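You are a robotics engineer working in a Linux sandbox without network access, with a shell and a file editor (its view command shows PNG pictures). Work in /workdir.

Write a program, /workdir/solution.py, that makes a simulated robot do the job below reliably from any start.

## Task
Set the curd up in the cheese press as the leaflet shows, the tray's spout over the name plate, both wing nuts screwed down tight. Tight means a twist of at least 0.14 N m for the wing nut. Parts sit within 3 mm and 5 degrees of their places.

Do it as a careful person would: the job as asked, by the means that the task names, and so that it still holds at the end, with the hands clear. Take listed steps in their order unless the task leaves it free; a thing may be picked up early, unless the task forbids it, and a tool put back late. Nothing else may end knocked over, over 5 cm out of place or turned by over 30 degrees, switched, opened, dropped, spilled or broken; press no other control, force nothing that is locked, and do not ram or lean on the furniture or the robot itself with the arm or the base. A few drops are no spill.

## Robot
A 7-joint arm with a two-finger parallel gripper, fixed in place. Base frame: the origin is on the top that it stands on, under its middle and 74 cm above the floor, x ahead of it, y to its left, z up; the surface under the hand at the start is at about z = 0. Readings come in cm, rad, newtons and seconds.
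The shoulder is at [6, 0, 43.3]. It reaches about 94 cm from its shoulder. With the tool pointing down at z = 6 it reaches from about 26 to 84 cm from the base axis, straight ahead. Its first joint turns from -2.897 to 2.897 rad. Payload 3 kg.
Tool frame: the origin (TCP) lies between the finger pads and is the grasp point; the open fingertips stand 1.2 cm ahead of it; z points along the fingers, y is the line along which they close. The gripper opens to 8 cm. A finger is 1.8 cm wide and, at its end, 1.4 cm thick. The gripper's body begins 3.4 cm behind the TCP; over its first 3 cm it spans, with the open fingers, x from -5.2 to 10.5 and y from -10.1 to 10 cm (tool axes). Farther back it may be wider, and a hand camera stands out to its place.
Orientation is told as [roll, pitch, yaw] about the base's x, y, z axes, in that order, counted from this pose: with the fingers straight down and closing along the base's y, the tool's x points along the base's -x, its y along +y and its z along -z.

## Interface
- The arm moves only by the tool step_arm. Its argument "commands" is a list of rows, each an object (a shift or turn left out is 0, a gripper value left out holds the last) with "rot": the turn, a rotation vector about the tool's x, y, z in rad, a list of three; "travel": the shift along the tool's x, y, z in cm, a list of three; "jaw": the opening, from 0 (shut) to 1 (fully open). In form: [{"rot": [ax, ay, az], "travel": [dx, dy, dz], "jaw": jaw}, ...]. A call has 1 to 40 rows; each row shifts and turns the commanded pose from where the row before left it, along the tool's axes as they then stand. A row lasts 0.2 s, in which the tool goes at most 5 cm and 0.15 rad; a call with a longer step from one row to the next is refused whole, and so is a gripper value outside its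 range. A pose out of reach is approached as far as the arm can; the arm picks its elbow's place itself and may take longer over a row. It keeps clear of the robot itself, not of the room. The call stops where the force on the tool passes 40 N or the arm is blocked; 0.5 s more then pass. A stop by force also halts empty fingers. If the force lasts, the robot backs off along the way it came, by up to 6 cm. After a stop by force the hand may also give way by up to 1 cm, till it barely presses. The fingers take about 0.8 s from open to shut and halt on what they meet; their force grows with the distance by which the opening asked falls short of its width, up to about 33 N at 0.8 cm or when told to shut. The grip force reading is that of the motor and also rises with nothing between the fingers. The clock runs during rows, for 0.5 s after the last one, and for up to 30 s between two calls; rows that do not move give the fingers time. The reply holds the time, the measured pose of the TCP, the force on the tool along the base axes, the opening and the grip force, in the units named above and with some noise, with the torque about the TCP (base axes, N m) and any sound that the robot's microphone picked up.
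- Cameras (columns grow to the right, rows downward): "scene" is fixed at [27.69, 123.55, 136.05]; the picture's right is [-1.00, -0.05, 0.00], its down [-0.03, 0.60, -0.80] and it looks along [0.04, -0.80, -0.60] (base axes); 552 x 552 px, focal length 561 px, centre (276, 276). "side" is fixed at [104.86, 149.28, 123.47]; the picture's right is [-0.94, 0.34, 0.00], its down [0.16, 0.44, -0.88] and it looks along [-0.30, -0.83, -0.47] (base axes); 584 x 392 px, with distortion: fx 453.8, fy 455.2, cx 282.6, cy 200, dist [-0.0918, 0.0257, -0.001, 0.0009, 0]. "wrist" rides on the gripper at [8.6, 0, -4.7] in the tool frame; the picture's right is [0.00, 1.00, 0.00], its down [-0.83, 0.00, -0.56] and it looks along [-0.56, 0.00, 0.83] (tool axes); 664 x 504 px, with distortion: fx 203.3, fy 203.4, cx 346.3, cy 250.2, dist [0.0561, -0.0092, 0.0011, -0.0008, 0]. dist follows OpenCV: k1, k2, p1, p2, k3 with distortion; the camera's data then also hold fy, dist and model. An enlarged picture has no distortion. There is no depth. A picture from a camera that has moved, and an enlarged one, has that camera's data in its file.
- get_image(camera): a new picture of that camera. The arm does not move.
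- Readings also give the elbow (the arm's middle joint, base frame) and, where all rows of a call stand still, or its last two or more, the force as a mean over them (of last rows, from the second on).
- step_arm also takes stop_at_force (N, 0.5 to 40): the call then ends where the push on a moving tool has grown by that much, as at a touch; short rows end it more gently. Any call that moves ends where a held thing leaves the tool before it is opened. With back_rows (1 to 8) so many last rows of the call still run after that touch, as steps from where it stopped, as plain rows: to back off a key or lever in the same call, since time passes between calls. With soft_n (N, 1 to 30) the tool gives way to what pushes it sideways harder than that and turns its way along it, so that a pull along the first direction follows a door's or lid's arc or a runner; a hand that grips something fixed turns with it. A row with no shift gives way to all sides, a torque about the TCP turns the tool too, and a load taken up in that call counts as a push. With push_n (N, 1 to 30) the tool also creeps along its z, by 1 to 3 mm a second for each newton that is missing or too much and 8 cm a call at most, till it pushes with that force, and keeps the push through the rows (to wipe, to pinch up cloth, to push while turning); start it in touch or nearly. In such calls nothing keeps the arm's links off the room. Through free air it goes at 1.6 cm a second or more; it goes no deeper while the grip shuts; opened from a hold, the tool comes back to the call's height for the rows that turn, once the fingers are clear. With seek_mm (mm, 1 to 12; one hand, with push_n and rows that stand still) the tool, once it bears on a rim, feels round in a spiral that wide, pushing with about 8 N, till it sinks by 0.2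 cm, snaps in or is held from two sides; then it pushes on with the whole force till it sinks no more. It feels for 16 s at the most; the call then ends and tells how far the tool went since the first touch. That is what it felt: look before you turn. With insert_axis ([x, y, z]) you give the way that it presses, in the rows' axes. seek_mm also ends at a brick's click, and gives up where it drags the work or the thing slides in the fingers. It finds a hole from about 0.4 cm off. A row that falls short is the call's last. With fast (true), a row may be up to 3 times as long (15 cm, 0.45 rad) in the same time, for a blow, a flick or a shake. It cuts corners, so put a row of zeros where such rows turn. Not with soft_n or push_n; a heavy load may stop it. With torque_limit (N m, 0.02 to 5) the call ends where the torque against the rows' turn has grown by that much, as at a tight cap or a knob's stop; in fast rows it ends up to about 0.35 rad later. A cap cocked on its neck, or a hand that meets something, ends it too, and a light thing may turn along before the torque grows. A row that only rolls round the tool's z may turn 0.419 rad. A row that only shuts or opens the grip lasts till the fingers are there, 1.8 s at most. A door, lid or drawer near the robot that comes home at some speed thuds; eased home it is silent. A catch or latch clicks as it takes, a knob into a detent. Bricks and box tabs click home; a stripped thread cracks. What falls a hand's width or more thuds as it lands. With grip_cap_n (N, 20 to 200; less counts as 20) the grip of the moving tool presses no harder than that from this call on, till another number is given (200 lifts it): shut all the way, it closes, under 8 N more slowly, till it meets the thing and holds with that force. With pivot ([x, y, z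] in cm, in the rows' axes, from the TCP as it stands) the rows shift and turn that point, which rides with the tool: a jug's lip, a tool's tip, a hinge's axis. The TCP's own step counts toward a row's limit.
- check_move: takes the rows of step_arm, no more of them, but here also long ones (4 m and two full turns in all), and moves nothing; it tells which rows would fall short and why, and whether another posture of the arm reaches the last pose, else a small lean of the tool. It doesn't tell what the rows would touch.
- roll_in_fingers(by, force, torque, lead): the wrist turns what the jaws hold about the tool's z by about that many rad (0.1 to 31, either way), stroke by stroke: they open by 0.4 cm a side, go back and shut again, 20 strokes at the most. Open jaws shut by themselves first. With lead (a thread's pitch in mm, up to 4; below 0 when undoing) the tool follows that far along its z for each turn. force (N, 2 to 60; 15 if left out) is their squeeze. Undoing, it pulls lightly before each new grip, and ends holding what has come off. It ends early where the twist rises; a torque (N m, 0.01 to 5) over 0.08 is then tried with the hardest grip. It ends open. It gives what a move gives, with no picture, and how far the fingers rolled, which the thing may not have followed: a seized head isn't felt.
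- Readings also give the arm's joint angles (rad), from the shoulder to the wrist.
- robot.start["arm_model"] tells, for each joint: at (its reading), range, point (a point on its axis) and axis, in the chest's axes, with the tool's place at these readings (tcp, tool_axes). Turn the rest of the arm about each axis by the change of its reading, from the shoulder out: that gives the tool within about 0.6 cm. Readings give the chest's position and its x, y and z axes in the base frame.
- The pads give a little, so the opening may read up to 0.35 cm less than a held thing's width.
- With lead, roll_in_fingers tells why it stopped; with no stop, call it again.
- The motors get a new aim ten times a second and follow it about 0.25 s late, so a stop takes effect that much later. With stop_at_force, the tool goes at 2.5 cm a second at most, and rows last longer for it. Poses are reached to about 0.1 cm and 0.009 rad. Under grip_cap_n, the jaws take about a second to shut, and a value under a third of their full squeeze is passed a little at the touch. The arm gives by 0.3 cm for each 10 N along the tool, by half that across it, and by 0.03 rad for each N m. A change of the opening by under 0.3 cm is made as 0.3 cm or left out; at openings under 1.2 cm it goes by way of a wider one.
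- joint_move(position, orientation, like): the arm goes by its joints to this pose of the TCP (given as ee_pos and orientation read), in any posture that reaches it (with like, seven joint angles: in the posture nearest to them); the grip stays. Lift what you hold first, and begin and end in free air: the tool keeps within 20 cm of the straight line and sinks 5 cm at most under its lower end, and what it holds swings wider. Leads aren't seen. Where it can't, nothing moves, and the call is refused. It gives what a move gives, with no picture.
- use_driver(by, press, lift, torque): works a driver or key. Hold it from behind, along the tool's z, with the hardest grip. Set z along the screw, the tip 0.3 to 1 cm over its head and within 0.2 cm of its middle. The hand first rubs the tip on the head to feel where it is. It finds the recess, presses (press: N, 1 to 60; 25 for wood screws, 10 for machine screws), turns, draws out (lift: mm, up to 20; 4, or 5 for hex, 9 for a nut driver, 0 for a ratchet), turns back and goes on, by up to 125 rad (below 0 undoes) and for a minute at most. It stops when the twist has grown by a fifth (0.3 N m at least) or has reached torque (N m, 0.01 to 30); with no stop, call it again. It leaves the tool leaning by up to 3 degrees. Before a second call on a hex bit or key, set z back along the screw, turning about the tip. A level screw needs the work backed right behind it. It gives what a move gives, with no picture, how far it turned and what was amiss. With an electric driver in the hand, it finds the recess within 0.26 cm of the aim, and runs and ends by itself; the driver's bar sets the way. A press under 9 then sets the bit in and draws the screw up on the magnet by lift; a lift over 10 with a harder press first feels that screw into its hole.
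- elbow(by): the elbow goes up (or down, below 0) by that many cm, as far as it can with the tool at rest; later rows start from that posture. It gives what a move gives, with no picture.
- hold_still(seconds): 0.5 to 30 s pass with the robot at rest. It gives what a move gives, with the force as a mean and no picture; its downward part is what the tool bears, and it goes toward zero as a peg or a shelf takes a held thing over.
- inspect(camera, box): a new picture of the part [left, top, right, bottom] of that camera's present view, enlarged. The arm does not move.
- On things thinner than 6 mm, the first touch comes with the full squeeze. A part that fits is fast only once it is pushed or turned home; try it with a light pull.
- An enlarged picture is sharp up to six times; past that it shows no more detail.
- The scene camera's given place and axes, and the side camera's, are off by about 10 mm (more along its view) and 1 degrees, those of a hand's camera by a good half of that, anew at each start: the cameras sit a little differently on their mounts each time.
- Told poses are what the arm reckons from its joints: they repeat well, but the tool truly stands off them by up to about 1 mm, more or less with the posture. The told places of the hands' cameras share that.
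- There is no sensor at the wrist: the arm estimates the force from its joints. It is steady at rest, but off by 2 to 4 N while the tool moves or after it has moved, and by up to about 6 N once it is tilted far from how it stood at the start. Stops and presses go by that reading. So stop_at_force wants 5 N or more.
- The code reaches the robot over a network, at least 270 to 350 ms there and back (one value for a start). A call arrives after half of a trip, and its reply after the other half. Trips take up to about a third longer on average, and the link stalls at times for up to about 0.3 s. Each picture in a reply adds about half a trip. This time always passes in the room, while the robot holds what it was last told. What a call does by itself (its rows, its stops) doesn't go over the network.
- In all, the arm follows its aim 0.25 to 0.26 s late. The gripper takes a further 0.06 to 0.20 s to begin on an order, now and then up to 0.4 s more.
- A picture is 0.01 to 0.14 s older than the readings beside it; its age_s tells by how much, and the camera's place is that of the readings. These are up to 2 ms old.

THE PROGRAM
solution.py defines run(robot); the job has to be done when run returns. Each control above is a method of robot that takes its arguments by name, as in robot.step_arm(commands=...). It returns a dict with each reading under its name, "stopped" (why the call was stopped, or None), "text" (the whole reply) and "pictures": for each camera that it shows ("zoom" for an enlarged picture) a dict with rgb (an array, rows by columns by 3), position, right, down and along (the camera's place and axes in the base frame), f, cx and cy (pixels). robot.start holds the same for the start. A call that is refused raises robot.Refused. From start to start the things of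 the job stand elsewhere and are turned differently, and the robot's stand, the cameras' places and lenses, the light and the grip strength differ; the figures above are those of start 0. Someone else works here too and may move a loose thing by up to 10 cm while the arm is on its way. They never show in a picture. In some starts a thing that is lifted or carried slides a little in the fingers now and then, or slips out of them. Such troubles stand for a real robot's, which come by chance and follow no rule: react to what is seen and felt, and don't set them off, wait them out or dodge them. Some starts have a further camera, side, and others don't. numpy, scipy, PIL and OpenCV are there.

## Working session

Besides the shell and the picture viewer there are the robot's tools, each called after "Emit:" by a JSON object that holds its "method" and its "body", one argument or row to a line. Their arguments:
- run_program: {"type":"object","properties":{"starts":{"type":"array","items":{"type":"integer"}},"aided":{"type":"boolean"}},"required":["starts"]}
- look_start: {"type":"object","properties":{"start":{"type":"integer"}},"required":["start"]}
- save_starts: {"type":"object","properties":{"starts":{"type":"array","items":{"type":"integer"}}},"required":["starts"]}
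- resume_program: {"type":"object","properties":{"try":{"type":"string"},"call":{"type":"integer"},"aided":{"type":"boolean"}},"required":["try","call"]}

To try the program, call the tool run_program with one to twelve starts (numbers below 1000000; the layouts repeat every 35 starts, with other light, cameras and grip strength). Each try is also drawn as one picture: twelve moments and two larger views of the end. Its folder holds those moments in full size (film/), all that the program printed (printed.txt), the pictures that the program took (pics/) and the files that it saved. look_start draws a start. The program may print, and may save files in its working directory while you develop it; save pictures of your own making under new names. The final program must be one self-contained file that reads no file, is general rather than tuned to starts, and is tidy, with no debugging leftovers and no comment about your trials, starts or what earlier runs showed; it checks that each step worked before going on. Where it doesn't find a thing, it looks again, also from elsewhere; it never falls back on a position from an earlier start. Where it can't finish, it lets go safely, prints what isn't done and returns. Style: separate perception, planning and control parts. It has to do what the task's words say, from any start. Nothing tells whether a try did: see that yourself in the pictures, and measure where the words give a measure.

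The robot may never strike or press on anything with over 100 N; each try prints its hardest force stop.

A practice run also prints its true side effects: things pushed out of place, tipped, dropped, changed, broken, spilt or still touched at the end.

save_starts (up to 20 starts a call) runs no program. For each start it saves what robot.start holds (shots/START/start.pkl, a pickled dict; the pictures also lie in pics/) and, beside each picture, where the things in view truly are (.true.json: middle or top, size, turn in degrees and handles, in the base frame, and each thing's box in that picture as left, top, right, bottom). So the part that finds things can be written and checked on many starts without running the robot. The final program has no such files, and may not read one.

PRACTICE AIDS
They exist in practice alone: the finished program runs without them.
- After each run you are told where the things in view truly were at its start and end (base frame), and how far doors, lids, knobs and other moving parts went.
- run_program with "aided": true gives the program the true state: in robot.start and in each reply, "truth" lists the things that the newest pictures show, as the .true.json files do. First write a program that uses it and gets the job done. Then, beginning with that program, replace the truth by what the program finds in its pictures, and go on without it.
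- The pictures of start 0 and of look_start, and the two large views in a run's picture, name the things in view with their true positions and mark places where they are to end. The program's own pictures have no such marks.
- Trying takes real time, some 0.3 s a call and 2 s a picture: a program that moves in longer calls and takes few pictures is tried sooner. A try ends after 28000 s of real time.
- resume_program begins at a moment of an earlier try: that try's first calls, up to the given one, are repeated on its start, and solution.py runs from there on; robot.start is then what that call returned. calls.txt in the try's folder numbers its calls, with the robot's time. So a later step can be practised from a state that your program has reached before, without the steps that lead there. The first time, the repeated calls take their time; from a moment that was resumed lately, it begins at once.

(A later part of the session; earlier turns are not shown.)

```bash
cd /workdir && cat src/i_run.py devhooks.py build.py ed.py dv.py
```

```text
# ======================================================================================
# Control: the job
# ======================================================================================

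class Job(Handler):
    def carry_out(self, step):
        setbacks = 0
        while step not in self.scene.seated:
            try:
                self.attempt(step)
            except Setback as setback:
                setbacks += 1
                print(f"{step.kind.name}: {setback}")
                if setbacks > 6:
                    raise GiveUp(f"the {step.kind.name} could not be seated") from setback
                self.recover(setbacks)

    def attempt(self, step):
        noted = [part for part in self.scene.loose if part.kind is step.kind]
        if not noted:
            raise Setback("none is in sight")
        part, views = self.examine(noted[0])
        for _ in range(7):
            transfer = self.planner.transfer(part, step)
            if not transfer.pick:
                raise Setback("no way to take it was found")
            if not self.pick_up(step.kind, transfer.pick, views):
                part = min((p for p in self.scene.loose if p.kind is step.kind),
                           key=lambda p: np.linalg.norm(p.middle - part.middle))
            elif transfer.to_seat:
                return self.check_seat(step, self.insert(step))
            else:
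                part, views = self.examine(self.put_aside(transfer.put.part.axis[2] > 0.85))
        raise Setback("it was not brought into a good grip")

    def recover(self, setbacks):
        """Frees the hand and takes stock of the scene anew."""
        try:
            if self.still_holds():
                self.put_aside(True)
        except Setback as setback:
            print("While putting a part aside:", setback)
        if not self.still_holds():
            self.arm.set_jaws(max(self.arm.width, 3.0))
            self.survey(spread=1.0 + 0.25 * (setbacks % 3 == 0), slant=0.4 * (setbacks % 2 == 0))
            self.measure_press()

    def prepare(self):
        self.survey(self.find_press())
        self.measure_press()

    def run(self):
        self.prepare()
        for step in LEAFLET_STEPS[:10]:
            self.carry_out(step)


def run(robot):
    Job(robot).run()


# ---- development hooks (not in the final build)
import pickle as _pk, time as _tm, os as _os, traceback as _tb
from PIL import Image as _Im, ImageDraw as _Dr
cv2.setNumThreads(1)
np.set_printoptions(precision=2, suppress=True, linewidth=200)
_D = dict(n=0, calls=0, t=0.0, k=0)
_print = print
def print(*a): _print(f"[{_D['calls']}|{_D['t']:.0f}s]", *a, flush=True)
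class _Spy:
    def __init__(s, r): s.r = r; s.start = r.start; s.Refused = r.Refused
    def __getattr__(s, n):
        f = getattr(s.r, n)
        def g(**k):
            _D['calls'] += 1; r = f(**k); _D['t'] = r.get('time', _D['t'])
            if r.get('stopped'): print('     STOP', r['stopped'][:110], r.get('ee_pos'), r.get('contact_force'))
            if n == 'check_move' and 'row' in r['text'].split(':', 1)[-1]: print('     check', r['text'][:200])
            if n == 'check_move' and not _D.get('cm'): _D['cm'] = 1; print('     check', r)
            return r
        return g
def _ov(view, bodies, label, screens=()):
    im = np.ascontiguousarray((255 * np.clip(view.rgb / 255., 0, 1) ** .75).astype(np.uint8))
    for b, c in zip(bodies, [(255, 0, 255), (0, 255, 255)] * 9):
        (P,), T, (vis,) = b.shape.edges(b.pose.local([view.eye.p])); W = b.pose(P[vis])
        for u in view.project(W[view.shows(W, screens)]): cv2.circle(im, (int(u[0] * 16), int(u[1] * 16)), 18, c, -1, cv2.LINE_AA, 4)
    cv2.putText(im, f"{_D['calls']} {label}", (5, 28), 0, .9, (255, 255, 0), 2); _D['k'] += 1
    _Im.fromarray(im).save(f"ov_{_D['calls']:04d}_{_D['k'] % 10}_{label.split()[0]}.jpg", quality=85)
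def _dump(name, **k):
    def enc(v):
        if isinstance(v, View): return ('View', {a: enc(b) for a, b in v.__dict__.items() if a not in ('screens', 'rgb')}, cv2.imencode('.png', v.rgb)[1], v.opening)
        if isinstance(v, Part): return ('Part', v.kind.name, v.pose.p, v.pose.R)
        if isinstance(v, Body): return ('Body', [n for n, s in globals().items() if s is v.shape][0], v.pose.p, v.pose.R)
        if isinstance(v, Pose): return ('Pose', v.p, v.R)
        if isinstance(v, list): return [enc(x) for x in v]
        return v
    _pk.dump({a: enc(b) for a, b in k.items()}, open(name, 'wb'))
def _dec(v):
    if isinstance(v, list): return [_dec(x) for x in v]
    if isinstance(v, tuple) and v and isinstance(v[0], str):
        if v[0] == 'Pose': return Pose(*v[1:])
        if v[0] == 'Part': return Part([s.kind for s in LEAFLET_STEPS if s.kind.name == v[1]][0], Pose(*v[2:]))
        if v[0] == 'Body': return Body(globals()[v[1]], Pose(*v[2:]))
        if v[0] == 'View':
            w = View.__new__(View); w.__dict__.update({a: _dec(b) for a, b in v[1].items()}); w.rgb = cv2.imdecode(v[2], 1)
            w.screens = [Body(hand_shape(round(v[3], 1)), w.tool)]; return w
    return v
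def _state(job):
    S = job.scene
    return dict(press=S.press, board=S.board, leaflets=S.leaflets, cloth=cv2.imencode('.png', np.uint8(S.cloth.heights * 20))[1], centre=S.cloth.centre, loose=S.loose,
                seated=[[LEAFLET_STEPS.index(s), p] for s, p in S.seated.items()], mount=job.arm.mount, grey=job.grey)
def _scene(d):
    S = Scene(d['press']); S.board, S.leaflets, S.loose = d['board'], d['leaflets'], d['loose']; S.cloth = Relief(d['centre']); S.cloth.heights[:] = cv2.imdecode(d['cloth'], 0) / 20
    S.seated = {LEAFLET_STEPS[i]: p for i, p in d['seated']}; S.update(); return S
def _load(f): return {a: _dec(b) for a, b in _pk.load(open(f, 'rb')).items()}
def _desc(job, p):
    B = job.scene.press.pose; return f"{p.kind.name} at {B.local(p.middle)} axis {B.R.T @ p.pose.axis}"
def _wrap(owner, name):
    def deco(f):
        old = owner[name] if isinstance(owner, dict) else getattr(owner, name)
        new = lambda *a, **k: f(old, *a, **k)
        owner.__setitem__(name, new) if isinstance(owner, dict) else setattr(owner, name, new)
    return deco
@_wrap(View, '__init__')
def _(old, s, pic, tcp, opening, *a): s.opening = opening; old(s, pic, tcp, opening, *a)
@_wrap(Rover, 'look')
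def _(old, s, *a, **k): v = old(s, *a, **k); _D['views'] = _D.get('views', [])[-5:] + [v]; return v
@_wrap(Rover, 'survey')
def _(old, s, *a, **k):
    old(s, *a, **k); print('SURVEY', [f"{p.kind.name[:3]}{s.scene.press.pose.local(p.middle)[:2].round()}" for p in s.scene.loose])
    _dump(f"survey_{_D['calls']}.pkl", views=_D['views'], **_state(s))
@_wrap(Rover, 'measure_press')
def _(old, s):
    old(s); P = s.scene.press; print('press', P.pose.p, round(rotvec(P.pose.R)[2] / DEG, 2), round(support(P, _D['views'][-2:], s.scene.stack, .4), 2))
@_wrap(Rover, 'examine')
def _(old, s, rough):
    try: p, views = old(s, rough)
    except Setback:
        _dump(f"exam_{_D['calls']}.pkl", views=_D['views'][-3:], part=rough, **_state(s)); _ov(_D['views'][-1], [rough], 'notfound'); raise
    _dump(f"exam_{_D['calls']}.pkl", views=views, part=p, **_state(s))
    print(' exam', _desc(s, p), [round(float(likeness(p, [v], s.scene.screens)), 2) for v in views]); _ov(views[-1], [p], 'exam'); return p, views
@_wrap(Planner, 'transfer')
def _(old, s, part, step):
    t = _tm.process_time(); r = old(s, part, step)
    if r.pick: print(f"  plan seat={r.to_seat} {r.pick.cost:.1f}+{r.put.cost:.1f} tilt {angle(r.pick.tool.axis, -Z) / DEG:.0f}>{angle(r.put.tool.axis, -Z) / DEG:.0f} lean {angle(r.put.part.axis, Z) / DEG:.0f} grip {r.pick.grip.tool.p} w {r.pick.grip.width:.1f} cpu {_tm.process_time() - t:.0f}")
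    return r
@_wrap(globals(), 'in_hand')
def _(old, e, view):
    sc, p = old(e, view); d = p.pose.twist_from(e.pose); T = view.tool.R.T
    print(f"  hand {sc:.2f} d {T @ (p.middle - e.middle)} rot {(T @ d[3:] / DEG).round(1)} w {view.opening}"); _ov(view, [p], 'hand')
    _dump(f"hand_{_D['calls']}.pkl", view=view, expected=e, part=p); return sc, p
@_wrap(Handler, 'sight_seat')
def _(old, s, step):
    a = seat_of(step, s.scene.press); g = s.guide_for(step)[0]; r = old(s, step); print('  seat shift', r.p - a.p)
    _dump(f"seat_{_D['calls']}.pkl", view=_D['views'][-1], guide=g, held=s.held, **_state(s))
    if g.shape is not PRESS: _ov(_D['views'][-1], [g.placed(Pose(np.r_[r.p[:2], g.pose.p[2]], g.pose.R))], 'guide')
    return r
@_wrap(Handler, 'lower')
def _(old, s, tool, entry, drop):
    r = old(s, tool, entry, drop); print('  lower', r, s.arm.tool.p - tool.p, 'drop', round(drop, 2), 'F', s.arm.force); return r
@_wrap(Handler, 'check_seat')
def _(old, s, step, part):
    try: old(s, step, part); _ov(_D['views'][-1], [s.scene.stack[-1]], 'seated', s.scene.screens[:-1])
    finally: _dump(f"check_{_D['calls']}.pkl", views=_D['views'][-2:], part=part, **_state(s))
@_wrap(Job, 'carry_out')
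def _(old, s, step):
    if step not in s.scene.seated: _dump(f"state_{_D['calls']}.pkl", **_state(s)); print('STEP', step.kind.name, step.side, f'cpu {_tm.process_time():.0f}')
    old(s, step)
@_wrap(Job, 'prepare')
def _(old, s):
    if not RESUME: return old(s)
    d = _load(RESUME); s.scene = _scene(d); s.planner = Planner(s.kinematics, s.scene); s.arm.mount, s.grey = d['mount'], d['grey']
@_wrap(globals(), 'run')
def _(old, robot):
    r = _Spy(robot)
    if RESUME:
        _D['calls'] = int(RESUME.split('_')[-1][:-4]); st = _pk.load(open('/workdir/shots/%d/start.pkl' % (int(RESUME.split('start')[1].split('/')[0]) % 35), 'rb'))
        r.start = {**st, **robot.start, 'pictures': st['pictures'], 'chest position': st['chest position'], 'chest axes': st['chest axes']}
    try: old(r)
    except Exception: _print(_tb.format_exc()[-1500:])
    print('END cpu', round(_tm.process_time()))
import sys,glob
s=''.join(open(f).read() for f in sorted(glob.glob('/workdir/src/[a-z]_*.py')))
a=sys.argv[1:]
if a[:1]!=['final']:
    s+=open('/workdir/devhooks.py').read()+f"RESUME = {('/workdir/'+a[0]) if a and a[0]!='-' else None!r}\n"
    if len(a)>1: s+=open(a[1]).read()
compile(s,'solution.py','exec'); open('/workdir/solution.py','w').write(s); print(s.count('\n'),'lines')
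def sub(p,a,b,cnt=1):
    p='/workdir/src/'+p if '/' not in p else p
    s=open(p).read(); assert a in s,(p,a); open(p,'w').write(s.replace(a,b) if cnt==0 else s.replace(a,b,cnt))
def cut(p,a,b,new):
    p='/workdir/src/'+p if '/' not in p else p
    s=open(p).read(); i=s.index(a); j=s.index(b,i+1) if b else len(s); open(p,'w').write(s[:i]+new+s[j:])
import sys,pickle,glob,time,json
for f in sorted(glob.glob('/workdir/src/[a-f]_*.py')): exec(compile(open(f).read(),f,'exec'))
from mont import mont
from PIL import Image
np.set_printoptions(precision=2,suppress=True,linewidth=180)
def overlay(view,bodies,crop=True,others=(),pad=20,size=480):
    im=np.ascontiguousarray((255*np.clip(view.rgb/255.,0,1)**.7).astype(np.uint8)); U=[np.zeros((0,2))]
    for b in bodies:
        (P,),T,(vis,)=b.shape.edges(b.pose.local([view.eye.p])); W=b.pose(P[vis])
        U.append(view.project(W[view.shows(W,others)]))
    U=np.vstack(U); lo=np.zeros(2);hi=np.array(im.shape[1::-1],float)
    if crop and len(U):
        c=(U.min(0)+U.max(0))/2; h=(U.max(0)-U.min(0)).max()/2+pad; lo=c-h; hi=c+h
    s=size/(hi-lo)[0]
    M=np.array([[s,0,-lo[0]*s],[0,s,-lo[1]*s]]); im=cv2.warpAffine(im,M,(size,int((hi-lo)[1]*s+.5)),flags=cv2.INTER_CUBIC)
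    for u in (U-lo)*s: cv2.circle(im,(int(u[0]*16),int(u[1]*16)),11,(255,0,255),-1,cv2.LINE_AA,4)
    return im
def loadpic(f):
    p=json.load(open(f[:-4]+'.json')); p['rgb']=np.array(Image.open(f).convert('RGB')); return p
def picview(f,opening=8):
    p=loadpic(f); v=View(p,np.zeros(3),opening); return View(p,np.array(p['position'])-v.eye.p,opening)
def yawof(R): return np.degrees(np.arctan2(R[1,0],R[0,0]))
```

```bash
cd /workdir && python3 build.py
```

```text
2355 lines
```

Emit:
{"method": "run_program", "body": {
  "starts": [0,6]
}}

```text
start 0: the program ran to its end; ended at 1832 s after 980 calls; force stops 0; side effects: cp mould is still touched; picture: runs/010_start0/film.png
truly, at the start (base frame, cm): whey tray middle [68.8, 11.1, 2.3], turned -135.0 degrees; drained curd middle [76.2, 19.4, 3.6], turned -150.0 degrees; cheese mould middle [50.8, 20.9, 4.5], turned 159.0 degrees; follower disc middle [58.8, 37.9, 2.5], turned -91.0 degrees; pressure block middle [59.8, -13.0, 1.4], turned -163.0 degrees; press crossbar middle [37.5, 12.7, 1.9], turned -82.0 degrees; press spring middle [43.4, -12.7, 2.6], turned -99.0 degrees; thick washer middle [38.5, -11.0, 2.3], turned -135.0 degrees; press spring middle [44.0, -22.1, 2.6], turned -79.0 degrees; thick washer middle [33.6, -15.9, 2.3], turned -135.0 degrees; wing nut middle [22.3, -17.3, 2.1], turned 25.0 degrees; wing nut middle [25.5, -10.6, 2.3], turned -135.0 degrees; cheese press bed middle [49.9, 1.8, 9.7], turned -135.0 degrees; grey dairy board middle [48.4, 3.2, 1.3], turned -135.0 degrees; yellow t-shirt middle [57.5, -28.5, 3.2], its own corners (two of the hem, then the upper outer ends) [[53.0, -24.4, 0.2], [57.2, -27.8, 0.1], [52.8, -38.0, 0.1], [59.4, -19.4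, 0.1]], the middle of its top edge [62.7, -35.0, 0.3], 19% lying open; cheese press leaflet middle [86.8, 2.8, 13.3], turned -135.0 degrees
truly, at the end (base frame, cm): whey tray middle [49.1, 2.6, 4.8], turned -135.0 degrees; drained curd middle [49.9, 1.8, 6.5], turned 59.0 degrees; cheese mould middle [49.9, 2.1, 14.2], turned -54.0 degrees; follower disc middle [58.8, 38.0, 2.4], turned -91.0 degrees; pressure block middle [59.8, -13.0, 1.4], turned -163.0 degrees; press crossbar middle [37.5, 12.7, 1.9], turned -82.0 degrees; thick washer middle [38.5, -11.0, 2.3], turned -135.0 degrees; thick washer middle [33.6, -15.9, 2.3], turned -135.0 degrees; wing nut middle [22.6, -17.2, 2.0], turned 25.0 degrees; wing nut middle [25.5, -10.6, 2.3], turned -135.0 degrees; cheese press bed middle [49.9, 1.8, 9.7], turned -135.0 degrees; grey dairy board middle [48.4, 3.2, 1.3], turned -135.0 degrees; yellow t-shirt middle [57.5, -28.5, 3.2], its own corners (two of the hem, then the upper outer ends) [[53.0, -24.4, 0.2], [57.2, -27.8, 0.1], [52.8, -38.0, 0.1], [59.4, -19.4, 0.1]], the middle of its top edge [62.7, -35.0, 0.3], 19% lying open; cheese press leaflet middle [86.8, 2.8, 13.3], turned -135.0 degrees
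, 0.9]
[947|1783s]   lower False [0.05 0.   0.18] drop -0.11 F [-0.3 -0.1  0.9]
[949|1785s]   hand 0.75 d [0. 0. 0.] rot [-0.1  0.   0. ] w 7.3
[949|1785s]   seat shift [-0.02  0.02  0.  ]
[957|1798s]      STOP stopped in row 3: the force on the tool changed by as much as was asked; the commanded pose now lies on the ro [49.81, 1.61, 9.7] [-1.4, 0.7, -0.6]
[957|1798s]   lower False [-0.06 -0.02  0.5 ] drop -0.11 F [-1.4  0.7 -0.6]
[959|1800s]   hand 0.77 d [ 0.  0. -0.] rot [ 0.1  0.  -0. ] w 7.3
[959|1800s]   seat shift [0.02 0.01 0.01]
[967|1813s]      STOP stopped in row 3: the force on the tool changed by as much as was asked; the commanded pose now lies on the ro [49.64, 1.39, 9.76] [-0.2, -0.3, 1.0]
[967|1813s]   lower False [-0.01  0.02  0.56] drop -0.11 F [-0.2 -0.3  1. ]
[969|1815s]   hand 0.77 d [ 0.01  0.   -0.  ] rot [-0.1  0.3  0. ] w 7.3
[969|1815s]   seat shift [-0.03  0.03  0.  ]
[971|1816s]   hand 0.77 d [ 0.01 -0.   -0.  ] rot [0. 0. 0.] w 7.3
[971|1816s]   seat shift [ 0.   -0.03  0.  ]
[979|1829s]      STOP stopped in row 3: the force on the tool changed by as much as was asked; the commanded pose now lies on the ro [49.84, 2.02, 9.79] [0.6, -0.1, 0.9]
[979|1829s]   lower False [0.05 0.03 0.59] drop -0.11 F [ 0.6 -0.1  0.9]
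[980|1832s] mould: the mould does not go onto its seat
Traceback (most recent call last):
  File "solution.py", line 2184, in carry_out
    self.attempt(step)
    ~~~~~~~~~~~~^^^^^^
  File "solution.py", line 2205, in attempt
    return self.check_seat(step, self.insert(step))
                                 ~~~~~~~~~~~^^^^^^
  File "solution.py", line 2129, in insert
    raise Setback(f"the {kind.name} does not go onto its seat")
<run_path>.Setback: the mould does not go onto its seat

The above exception was the direct cause of the following exception:

Traceback (most recent call last):
  File "solution.py", line 2352, in _
    try: old(r)
         ~~~^^^
  File "solution.py", line 2233, in run
    Job(robot).run()
    ~~~~~~~~~~~~~~^^
  File "solution.py", line 2229, in run
    self.carry_out(step)
    ~~~~~~~~~~~~~~^^^^^^
  File "solution.py", line 2294, in <lambda>
    new = lambda *a, **k: f(old, *a, **k)
                          ~^^^^^^^^^^^^^^
  File "solution.py", line 2341, in _
    old(s, step)
    ~~~^^^^^^^^^
  File "solution.py", line 2189, in carry_out
    raise GiveUp(f"the {step.kind.name} could not be seated") from setback
<run_path>.GiveUp: the mould could not be seated

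[980|1832s] END cpu 146

start 6: the program ran to its end; ended at 1551 s after 765 calls; force stops 0; side effects: none; picture: runs/010_start6/film.png
truly, at the start (base frame, cm): whey tray middle [40.8, 61.5, 2.3], turned -90.0 degrees; drained curd middle [28.1, 74.9, 3.6], turned -171.0 degrees; cheese mould middle [21.1, 58.6, 4.5], turned -78.0 degrees; follower disc middle [12.7, 70.0, 1.6], turned 108.0 degrees; pressure block middle [45.5, 16.2, 2.6], turned -68.0 degrees; press crossbar middle [19.5, 38.4, 1.9], turned -117.0 degrees; press spring middle [44.1, 33.9, 2.6], turned 124.0 degrees; thick washer middle [35.0, 24.5, 2.3], turned -90.0 degrees; press spring middle [47.6, 26.0, 2.6], turned -173.0 degrees; thick washer middle [35.0, 17.5, 2.3], turned -90.0 degrees; wing nut middle [33.4, 12.8, 2.0], turned 36.0 degrees; wing nut middle [25.7, 17.3, 2.0], turned 97.0 degrees; cheese press bed middle [34.0, 41.5, 9.7], turned -90.0 degrees; grey dairy board middle [32.0, 41.5, 1.3], turned -90.0 degrees
truly, at the end (base frame, cm): whey tray middle [32.8, 41.5, 4.8], turned -89.0 degrees; drained curd middle [34.0, 41.5, 6.5], turned 141.0 degrees; cheese mould middle [34.0, 41.6, 7.4], turned -5.0 degrees; follower disc middle [34.1, 41.7, 10.5], turned 154.0 degrees; pressure block middle [34.1, 41.8, 11.3], turned 24.0 degrees; press crossbar middle [34.0, 41.4, 13.4], turned 90.0 degrees; press spring middle [44.1, 33.9, 2.6], turned 124.0 degrees; thick washer middle [35.0, 24.5, 2.3], turned -90.0 degrees; press spring middle [47.6, 26.0, 2.6], turned -173.0 degrees; thick washer middle [35.0, 17.5, 2.3], turned -90.0 degrees; wing nut middle [33.4, 12.8, 2.0], turned 36.0 degrees; wing nut middle [25.7, 17.3, 2.0], turned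 97.0 degrees; cheese press bed middle [34.0, 41.5, 9.7], turned -90.0 degrees; grey dairy board middle [32.0, 41.5, 1.3], turned -90.0 degrees; yellow t-shirt middle [60.8, 25.5, 3.2], its own corners (two of the hem, then the upper outer ends) [[54.7, 25.2, 0.2], [60.1, 25.8, 0.1], [64.2, 15.4, 0.1], [55.8, 33.3, 0.1]], the middle of its top edge [69.1, 24.6, 0.3], 19% lying open
0.01  0.01] rot [ 0.1 -0.  -0.2] w 2.39
[733|1490s] SURVEY ['cro[-20. -14.]', 'spr[16. 13.]', 'spr[ 7. 10.]', 'was[17.  1.]', 'was[24.  1.]', 'win[29. -1.]', 'win[24. -9.]']
[737|1499s] press [34.06 41.44 -0.05] -89.67 0.64
[741|1508s]  exam crossbar at [-20.33 -13.85   1.78] axis [-0.01 -0.01  1.  ] [0.55, 0.71]
[741|1508s]   plan seat=True 0.7+0.2 tilt 0>0 lean 0 grip [0.  0.  1.7] w 2.4 cpu 0
[744|1514s]      check every row is in reach
[750|1522s]   hand 0.59 d [ 0.02 -0.02  0.11] rot [-0.3 -0.1 -0.5] w 2.39
[752|1527s]   hand 0.57 d [-0.01 -0.01  0.01] rot [ 0.2 -0.1  0. ] w 2.39
[752|1527s]   seat shift [-0.  0.  0.]
[759|1540s]      STOP stopped in row 4: the force on the tool changed by as much as was asked; the commanded pose now lies on the ro [34.09, 41.49, 14.44] [-2.0, 1.1, -0.3]
[759|1540s]   lower True [0.06 0.06 0.17] drop -0.05 F [-2.   1.1 -0.3]
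[765|1550s]   seat check crossbar: 0.67 off [-0.07  0.03  0.28] tilt 1.3
[765|1550s] crossbar: the crossbar does not sit in its place
Traceback (most recent call last):
  File "solution.py", line 2184, in carry_out
    self.attempt(step)
    ~~~~~~~~~~~~^^^^^^
  File "solution.py", line 2205, in attempt
    return self.check_seat(step, self.insert(step))
           ~~~~~~~~~~~~~~~^^^^^^^^^^^^^^^^^^^^^^^^^
  File "solution.py", line 2294, in <lambda>
    new = lambda *a, **k: f(old, *a, **k)
                          ~^^^^^^^^^^^^^^
  File "solution.py", line 2336, in _
    try: old(s, step, part); _ov(_D['views'][-1], [s.scene.stack[-1]], 'seated', s.scene.screens[:-1])
         ~~~^^^^^^^^^^^^^^^
  File "solution.py", line 2169, in check_seat
    raise Setback(f"the {kind.name} does not sit in its place")
<run_path>.Setback: the crossbar does not sit in its place

The above exception was the direct cause of the following exception:

Traceback (most recent call last):
  File "solution.py", line 2352, in _
    try: old(r)
         ~~~^^^
  File "solution.py", line 2233, in run
    Job(robot).run()
    ~~~~~~~~~~~~~~^^
  File "solution.py", line 2229, in run
    self.carry_out(step)
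    ~~~~~~~~~~~~~~^^^^^^
  File "solution.py", line 2294, in <lambda>
    new = lambda *a, **k: f(old, *a, **k)
                          ~^^^^^^^^^^^^^^
  File "solution.py", line 2341, in _
    old(s, step)
    ~~~^^^^^^^^^
  File "solution.py", line 2189, in carry_out
    raise GiveUp(f"the {step.kind.name} could not be seated") from setback
<run_path>.GiveUp: the crossbar could not be seated

[765|1550s] END cpu 231
```

```bash
cd /workdir && cut -c1-190 runs/010_start6/printed.txt | grep -v "hand 0\.\|seat shift" | head -90
```

```text
[20|34s] SURVEY ['tra[-20.   7.]', 'cur[-33.  -5.]', 'mou[-21.   8.]', 'fol[-29. -21.]', 'blo[26. 11.]', 'cro[  3. -15.]', 'spr[ 8. 10.]', 'spr[16. 14.]', 'was[17.  1.]', 'was[24.  1.]', 'wi
[24|52s] press [34.08 41.55  0.01] -89.51 0.71
[24|52s] STEP tray 0 cpu 15
[28|65s]  exam tray at [-19.84   7.     2.15] axis [0. 0. 1.] [0.51, 0.7]
[28|65s] tray: no way to take it was found
[41|92s] SURVEY ['tra[-20.   7.]', 'cur[-33.  -6.]', 'mou[-17. -13.]', 'fol[-29. -21.]', 'blo[25. 11.]', 'cro[  3. -15.]', 'spr[16. 14.]', 'spr[ 8. 10.]', 'was[24.  1.]', 'was[17.  1.]', 'wi
[45|110s] press [34.01 41.49  0.01] -89.67 0.77
[49|120s]  exam tray at [-19.82   6.92   2.18] axis [0.01 0.05 1.  ] [0.61, 0.6]
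[49|120s]   plan seat=True 0.6+0.2 tilt 3>0 lean 0 grip [-2.6  -4.86  2.05] w 0.3 cpu 2
[52|130s]      check every row is in reach
[52|130s]      check {'stopped': None, 'text': 'every row is in reach', 'every row is in reach': '', 'pictures': {}}
[65|152s]      STOP stopped in row 6: the force on the tool changed by as much as was asked; the commanded pose now lies on the ro [29.22, 44.05, 6.06] [-3.6, -3.9, 0.7]
[65|152s]   lower False [-0.05 -0.    0.55] drop 0.01 F [-3.6 -3.9  0.7]
[70|160s]      STOP stopped in row 7: the force on the tool changed by as much as was asked; the commanded pose now lies on the ro [29.27, 44.03, 5.84] [-2.0, -1.2, -0.3]
[70|160s]   lower False [ 0.01 -0.05  0.34] drop 0.01 F [-2.  -1.2 -0.3]
[77|170s]      STOP stopped in row 7: the force on the tool changed by as much as was asked; the commanded pose now lies on the ro [29.29, 43.94, 5.85] [-0.5, -0.5, 0.8]
[77|170s]   lower False [0.01 0.05 0.35] drop 0.01 F [-0.5 -0.5  0.8]
[85|180s]      STOP stopped in row 5: the force on the tool changed by as much as was asked; the commanded pose now lies on the ro [29.24, 44.22, 6.23] [-2.1, -1.2, -1.4]
[85|180s]   lower False [-0.01 -0.02  0.74] drop 0.01 F [-2.1 -1.2 -1.4]
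[93|191s]      STOP stopped in row 6: the force on the tool changed by as much as was asked; the commanded pose now lies on the ro [29.13, 44.06, 6.09] [0.7, 0.7, -0.3]
[93|191s]   lower False [ 0.04 -0.    0.59] drop 0.01 F [ 0.7  0.7 -0.3]
[101|202s]      STOP stopped in row 7: the force on the tool changed by as much as was asked; the commanded pose now lies on the ro [29.36, 44.03, 5.85] [-2.0, -0.5, 1.6]
[101|202s]   lower False [-0.06 -0.02  0.36] drop 0.01 F [-2.  -0.5  1.6]
[105|208s]      STOP stopped in row 7: the force on the tool changed by as much as was asked; the commanded pose now lies on the ro [29.29, 43.86, 5.91] [-1.0, 2.7, 0.0]
[105|208s]   lower False [-0.01  0.11  0.42] drop 0.01 F [-1.   2.7  0. ]
[112|217s]      STOP stopped in row 3: the force on the tool changed by as much as was asked; the commanded pose now lies on the ro [29.28, 44.38, 6.32] [-0.8, -2.3, 2.9]
[112|217s]   lower False [0.   0.02 0.85] drop 0.01 F [-0.8 -2.3  2.9]
[113|219s] tray: the tray does not go onto its seat
[117|228s]      STOP stopped in row 5: the force on the tool changed by as much as was asked; the commanded pose now lies on the ro [35.3, 68.23, 3.33] [-1.2, -1.1, -0.7]
[132|254s] SURVEY ['tra[-25.   6.]', 'cur[-33.  -6.]', 'mou[-17. -13.]', 'fol[-29. -21.]', 'blo[25. 11.]', 'cro[  4. -15.]', 'spr[15. 13.]', 'spr[ 8. 10.]', 'was[24.  1.]', 'was[17.  0.]', '
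[136|267s] press [34.01 41.47  0.03] -89.67 0.76
[140|277s]  exam tray at [-24.14   5.01   2.17] axis [0.   0.04 1.  ] [0.61, 0.61]
[140|277s]   plan seat=True 0.4+0.2 tilt 2>0 lean 0 grip [-2.6  -4.86  2.05] w 0.3 cpu 1
[143|287s]      check every row is in reach
[157|310s]      STOP stopped in row 7: the force on the tool changed by as much as was asked; the commanded pose now lies on the ro [29.21, 44.02, 5.87] [0.4, 0.2, -1.2]
[157|310s]   lower False [-0.05 -0.03  0.27] drop 0.03 F [ 0.4  0.2 -1.2]
[165|321s]      STOP stopped in row 6: the force on the tool changed by as much as was asked; the commanded pose now lies on the ro [29.22, 44.08, 6.09] [0.0, 0.2, -2.1]
[165|321s]   lower False [-0.05  0.03  0.55] drop 0.03 F [ 0.   0.2 -2.1]
[173|332s]      STOP stopped in row 7: the force on the tool changed by as much as was asked; the commanded pose now lies on the ro [29.28, 43.93, 5.87] [-0.5, 1.5, -0.8]
[173|332s]   lower False [0.05 0.05 0.34] drop 0.03 F [-0.5  1.5 -0.8]
[179|340s]      STOP stopped in row 5: the force on the tool changed by as much as was asked; the commanded pose now lies on the ro [29.22, 44.17, 6.24] [0.2, -0.6, -1.9]
[179|340s]   lower False [-0.01 -0.06  0.71] drop 0.03 F [ 0.2 -0.6 -1.9]
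[185|349s]      STOP stopped in row 7: the force on the tool changed by as much as was asked; the commanded pose now lies on the ro [29.17, 43.99, 5.89] [1.4, -1.2, -2.5]
[185|349s]   lower False [ 0.09 -0.03  0.36] drop 0.03 F [ 1.4 -1.2 -2.5]
[190|357s]      STOP stopped in row 7: the force on the tool changed by as much as was asked; the commanded pose now lies on the ro [29.36, 44.05, 5.86] [-2.6, -1.3, 2.0]
[190|357s]   lower False [-0.05  0.    0.33] drop 0.03 F [-2.6 -1.3  2. ]
[198|368s]      STOP stopped in row 7: the force on the tool changed by as much as was asked; the commanded pose now lies on the ro [29.3, 43.87, 5.93] [-1.8, 3.0, 0.3]
[198|368s]   lower False [0.02 0.14 0.4 ] drop 0.03 F [-1.8  3.   0.3]
[206|378s]      STOP stopped in row 4: the force on the tool changed by as much as was asked; the commanded pose now lies on the ro [29.24, 44.32, 6.34] [-0.9, -1.5, 1.5]
[206|378s]   lower False [-0.   -0.01  0.74] drop 0.03 F [-0.9 -1.5  1.5]
[207|380s] tray: the tray does not go onto its seat
[211|389s]      STOP stopped in row 5: the force on the tool changed by as much as was asked; the commanded pose now lies on the ro [35.25, 68.23, 3.4] [-0.2, 0.2, -0.3]
[226|420s] SURVEY ['tra[-24.   5.]', 'cur[-33.  -6.]', 'mou[-17. -13.]', 'fol[-29. -21.]', 'blo[26. 11.]', 'cro[  3. -15.]', 'spr[ 7. 10.]', 'spr[16. 14.]', 'was[17.  1.]', 'was[24.  0.]', '
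[230|436s] press [34.01 41.42  0.04] -89.71 0.77
[234|446s]  exam tray at [-24.25   4.91   1.96] axis [0.   0.01 1.  ] [0.67, 0.46]
[234|446s]   plan seat=True 0.5+0.2 tilt 1>0 lean 0 grip [-2.6  -4.86  2.05] w 0.3 cpu 1
[237|456s]      check every row is in reach
[238|456s] tray: the tray has gone from under the hand
[251|480s] SURVEY ['tra[-20.   2.]', 'cur[-33.  -6.]', 'mou[-18. -13.]', 'fol[-29. -22.]', 'blo[25. 11.]', 'cro[  3. -15.]', 'spr[ 8. 10.]', 'spr[16. 13.]', 'was[24.  1.]', 'was[17.  1.]', '
[255|496s] press [34.01 41.58  0.05] -89.54 0.71
[259|506s]  exam tray at [-18.94   0.72   2.23] axis [-0. -0.  1.] [0.47, 0.67]
[259|506s]   plan seat=True 0.2+0.3 tilt 10>10 lean 0 grip [-0.1   4.86  2.04] w 0.3 cpu 1
[262|516s]      check every row is in reach
[265|521s]      STOP stopped in row 5: the force on the tool changed by as much as was asked; the commanded pose now lies on the ro [40.64, 60.61, 3.47] [-2.3, -0.1, 0.7]
[276|539s]      STOP stopped in row 7: the force on the tool changed by as much as was asked; the commanded pose now lies on the ro [38.85, 41.77, 6.09] [-1.8, 1.1, -1.0]
[276|539s]   lower False [-0.06  0.    0.33] drop 0.05 F [-1.8  1.1 -1. ]
[284|550s]      STOP stopped in row 7: the force on the tool changed by as much as was asked; the commanded pose now lies on the ro [38.87, 41.73, 6.04] [-1.4, 0.2, -0.6]
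[284|550s]   lower False [-0.01 -0.01  0.26] drop 0.05 F [-1.4  0.2 -0.6]
[292|562s]      STOP stopped in row 7: the force on the tool changed by as much as was asked; the commanded pose now lies on the ro [38.86, 41.69, 5.96] [0.1, -0.1, -1.1]
[292|562s]   lower True [-0.02  0.09  0.21] drop 0.05 F [ 0.1 -0.1 -1.1]
[298|571s]   seat check tray: 0.63 off [-0.05 -0.05 -0.08] tilt 0.7
[298|571s] STEP curd 0 cpu 104
[302|582s]  exam curd at [-33.45  -5.63   3.5 ] axis [-0. -0.  1.] [0.42, 0.83]
[302|582s]   plan seat=True 0.3+0.4 tilt 15>15 lean 0 grip [-0.08  0.    3.89] w 5.8 cpu 1
[305|589s]      check every row is in reach
[310|598s]      STOP stopped in row 2: the held thing left the tool; the commanded pose is now the measured one [28.15, 74.98, 5.1] [0.1, -0.4, -0.7]
[314|610s] curd: the part is not seen in the fingers
[327|638s] SURVEY ['cur[-16.   1.]', 'mou[-18. -13.]', 'fol[-28. -21.]', 'blo[26. 11.]', 'cro[  3. -15.]', 'spr[ 8. 10.]', 'spr[16. 14.]', 'was[24.  1.]', 'was[17.  1.]', 'win[24. -8.]', 'wi
[331|651s] press [34.11 41.64  0.03] -89.45 0.58
[337|670s]  exam curd at [-15.91   1.04   3.7 ] axis [-0. -0.  1.] [0.78, 0.63]
[337|670s]   plan seat=True 0.5+0.1 tilt 0>0 lean 0 grip [0.  0.  3.9] w 5.8 cpu 0
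[340|678s]      check every row is in reach
[345|686s]      STOP stopped in row 2: the held thing left the tool; the commanded pose is now the measured one [35.0, 57.5, 5.27] [0.8, 0.2, 0.0]
[350|696s]      STOP stopped in row 1: the held thing left the tool; the commanded pose is now the measured one [33.95, 41.46, 11.64] [-0.3, 0.4, 0.9]
[350|696s] curd: the hand met something
[352|704s] While putting a part aside: the part is not seen in the fingers
[365|731s] SURVEY ['cur[-0.  0.]', 'mou[-17. -13.]', 'fol[-28. -21.]', 'blo[26. 11.]', 'cro[  4. -15.]', 'spr[16. 13.]', 'spr[ 8. 10.]', 'was[17.  1.]', 'was[24.  1.]', 'win[24. -9.]', 'win[
[369|751s] press [33.99 41.61  0.04] -89.52 0.64
[373|760s]  exam curd at [0.19 0.15 6.44] axis [0.   0.01 1.  ] [0.79, 0.47]
[373|760s]   plan seat=True 0.3+0.1 tilt 0>0 lean 0 grip [0.  0.  3.9] w 5.8 cpu 0
```

```bash
cd /workdir && cut -c1-230 runs/010_start0/printed.txt | sed 's/stopped in row.*lies on the ro//' | head -75
```

```text
[20|32s] SURVEY ['tra[-21.   8.]', 'cur[-31.   6.]', 'mou[-14. -13.]', 'fol[-32. -19.]', 'blo[ 3. 17.]', 'cro[  1. -17.]', 'spr[21. 13.]', 'spr[15.  6.]', 'was[24.  1.]', 'was[17.  1.]', 'win[33. -6.]', 'win[26. -9.]']
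[24|52s] press [49.68  1.77  0.  ] -134.99 0.7
[24|52s] STEP tray 0 cpu 14
[28|62s]  exam tray at [-20.02   6.78   2.13] axis [-0. -0.  1.] [0.63, 0.66]
[28|62s]   plan seat=True 0.6+0.2 tilt 0>0 lean 0 grip [-2.6  -4.86  2.05] w 0.3 cpu 1
[31|70s]      check every row is in reach
[31|70s]      check {'stopped': None, 'text': 'every row is in reach', 'every row is in reach': '', 'pictures': {}}
[32|70s] tray: the tray has gone from under the hand
[45|99s] SURVEY ['tra[-20.  -3.]', 'cur[-31.   6.]', 'mou[-14. -13.]', 'fol[-32. -19.]', 'blo[ 3. 18.]', 'cro[  1. -17.]', 'spr[21. 13.]', 'spr[15.  6.]', 'was[24.  1.]', 'was[17.  1.]', 'win[33. -6.]', 'win[26. -9.]']
[49|114s] press [49.69  1.73 -0.01] -134.99 0.75
[53|125s]  exam tray at [-20.08  -2.83   2.19] axis [-0.01 -0.    1.  ] [0.64, 0.66]
[53|125s]   plan seat=True 0.2+0.4 tilt 10>10 lean 0 grip [-0.1   4.86  2.04] w 0.3 cpu 1
[56|132s]      check every row is in reach
[59|137s]      STOP  [66.25, 13.67, 3.29] [-0.2, -0.1, 2.0]
[62|141s]   hand 0.50 d [0.03 0.02 0.01] rot [-0.2  0.2 -0. ] w 0.26
[64|146s]   hand 0.53 d [0.   0.01 0.05] rot [-0.3  0.4 -0.2] w 0.26
[64|146s]   seat shift [ 0.07 -0.02 -0.01]
[70|155s]      STOP  [53.26, -1.67, 5.91] [0.2, -0.1, 1.1]
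[70|155s]   lower True [-0.03 -0.02  0.16] drop -0.01 F [ 0.2 -0.1  1.1]
[76|165s]   seat check tray: 0.70 off [-0.01  0.05 -0.03] tilt 0.7
[76|165s] STEP curd 0 cpu 34
[80|179s]  exam curd at [-31.14   6.06   3.63] axis [0. 0. 1.] [0.6, 0.71]
[80|179s]   plan seat=True 0.3+0.1 tilt 0>0 lean 0 grip [0.  0.  3.9] w 5.8 cpu 0
[83|191s]      check every row is in reach
[89|200s]      STOP stopped in row 5: the held thing left the tool; the commanded pose is now the measured one [76.09, 19.41, 9.21] [-1.1, -0.3, -0.4]
[89|200s] curd: the curd was not lifted
[91|202s]   hand 0.17 d [-0.  0.  0.] rot [ 0.5 12.8 -0.1] w 5.54
[91|202s] While putting a part aside: the part is not seen in the fingers
[104|226s] SURVEY ['cur[-31.   6.]', 'mou[-14. -13.]', 'fol[-32. -19.]', 'blo[ 3. 17.]', 'cro[  1. -17.]', 'spr[15.  6.]', 'spr[21. 13.]', 'was[24.  1.]', 'was[17.  1.]', 'win[26. -9.]', 'win[33. -6.]']
[108|240s] press [49.7   1.74 -0.06] -134.87 0.61
[112|250s]  exam curd at [-30.81   6.08   3.6 ] axis [-0.  0.  1.] [0.74, 0.8]
[112|250s]   plan seat=True 0.3+0.1 tilt 0>0 lean 0 grip [0.  0.  3.9] w 5.8 cpu 0
[115|259s]      check every row is in reach
[121|268s]   hand 0.22 d [0.07 0.01 0.36] rot [-0.6 27.6  0.1] w 5.54
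[121|268s] curd: the part is not seen in the fingers
[122|270s]      STOP stopped in row 1: the held thing left the tool; the commanded pose is now the measured one [75.81, 19.27, 9.11] [0.2, 0.4, -0.1]
[134|293s] SURVEY ['cur[-30.   6.]', 'mou[-14. -13.]', 'fol[-32. -19.]', 'blo[ 3. 17.]', 'cro[  1. -16.]', 'spr[21. 13.]', 'spr[15.  6.]', 'was[17.  1.]', 'was[24.  1.]', 'win[26. -9.]', 'win[33. -6.]']
[138|304s] press [49.67  1.75 -0.07] -135.04 0.67
[142|314s]  exam curd at [-30.55   6.44   3.57] axis [-0.  0.  1.] [0.8, 0.82]
[142|314s]   plan seat=True 0.3+0.1 tilt 0>0 lean 0 grip [0.  0.  3.9] w 5.8 cpu 0
[145|326s]      check every row is in reach
[152|336s]   hand 0.76 d [-0.08  0.    1.08] rot [-0.1  0.2  0. ] w 5.59
[153|341s]      STOP stopped in row 21: the held thing left the tool; the commanded pose is now the measured one [61.64, 7.81, 26.62] [-0.1, -0.5, -0.1]
[153|341s] curd: the hand was stopped on its way
[155|345s]   hand 0.09 d [0.03 0.   0.02] rot [-0.2 -0.   0. ] w 5.54
[155|345s] While putting a part aside: the part is not seen in the fingers
[168|372s] SURVEY ['cur[-14.   5.]', 'mou[-14. -13.]', 'fol[-32. -19.]', 'blo[ 3. 17.]', 'cro[  1. -17.]', 'spr[21. 13.]', 'spr[15.  6.]', 'was[17.  1.]', 'was[24.  1.]', 'win[33. -6.]', 'win[26. -9.]']
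[172|388s] press [49.7   1.75 -0.08] -134.94 0.55
[176|397s]  exam curd at [-14.2    4.8    3.69] axis [ 0. -0.  1.] [0.61, 0.63]
[176|397s]   plan seat=True 0.6+0.1 tilt 0>0 lean 0 grip [0.  0.  3.9] w 5.8 cpu 0
[179|403s]      check every row is in reach
[188|414s]   hand 0.83 d [-0.16  0.01  0.48] rot [ 0.  -0.1  0. ] w 5.64
[190|419s]   hand 0.71 d [ 0.02 -0.01  0.29] rot [ 0.   0.2 -0. ] w 5.64
[190|419s]   seat shift [ 0.06  0.09 -0.01]
[196|428s]      STOP  [49.63, 1.83, 8.64] [-1.8, -0.7, -0.9]
[196|428s]   lower False [0.   0.   0.15] drop -0.08 F [-1.8 -0.7 -0.9]
[198|429s]   hand 0.74 d [ 0.04 -0.    0.09] rot [-0.  -0.4 -0. ] w 5.62
[198|429s]   seat shift [-0.02 -0.02 -0.  ]
[204|438s]      STOP  [49.7, 1.77, 8.71] [-0.7, 0.8, -0.5]
[204|438s]   lower False [ 0.04 -0.04  0.13] drop -0.08 F [-0.7  0.8 -0.5]
[206|439s]   hand 0.73 d [-0.03 -0.    0.01] rot [ 0. -0.  0.] w 5.59
[206|439s]   seat shift [ 0.02 -0.01 -0.  ]
[212|448s]      STOP  [49.57, 1.74, 8.9] [-0.6, -0.1, -1.3]
[212|448s]   lower False [ 0.09 -0.06  0.32] drop -0.08 F [-0.6 -0.1 -1.3]
[214|449s]   hand 0.73 d [-0.02 -0.    0.13] rot [-0.  0. -0.] w 5.62
[214|449s]   seat shift [-0.01 -0.02 -0.01]
[219|457s]   lower True [ 0.02 -0.03  0.04] drop -0.08 F [-0.9 -0.3  1.3]
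[225|466s]   seat check curd: 0.78 off [ 0.1  -0.05  0.19] tilt 0.3
[225|466s] STEP mould 0 cpu 68
[229|479s]  exam mould at [-14.17 -12.86   4.59] axis [ 0. -0.  1.] [0.76, 0.65]
[229|479s]   plan seat=True 0.1+0.2 tilt 0>0 lean 0 grip [0.  0.  5.3] w 7.4 cpu 0
[232|486s]      check every row is in reach
[238|496s]   hand 0.82 d [-0.04  0.    0.03] rot [ 0.1 -0.3  0. ] w 7.2
[240|501s]   hand 0.67 d [ 0.03 -0.01  0.  ] rot [-0.1  0.1  0. ] w 7.18
[240|501s]   seat shift [ 0.01 -0.   -0.  ]
```

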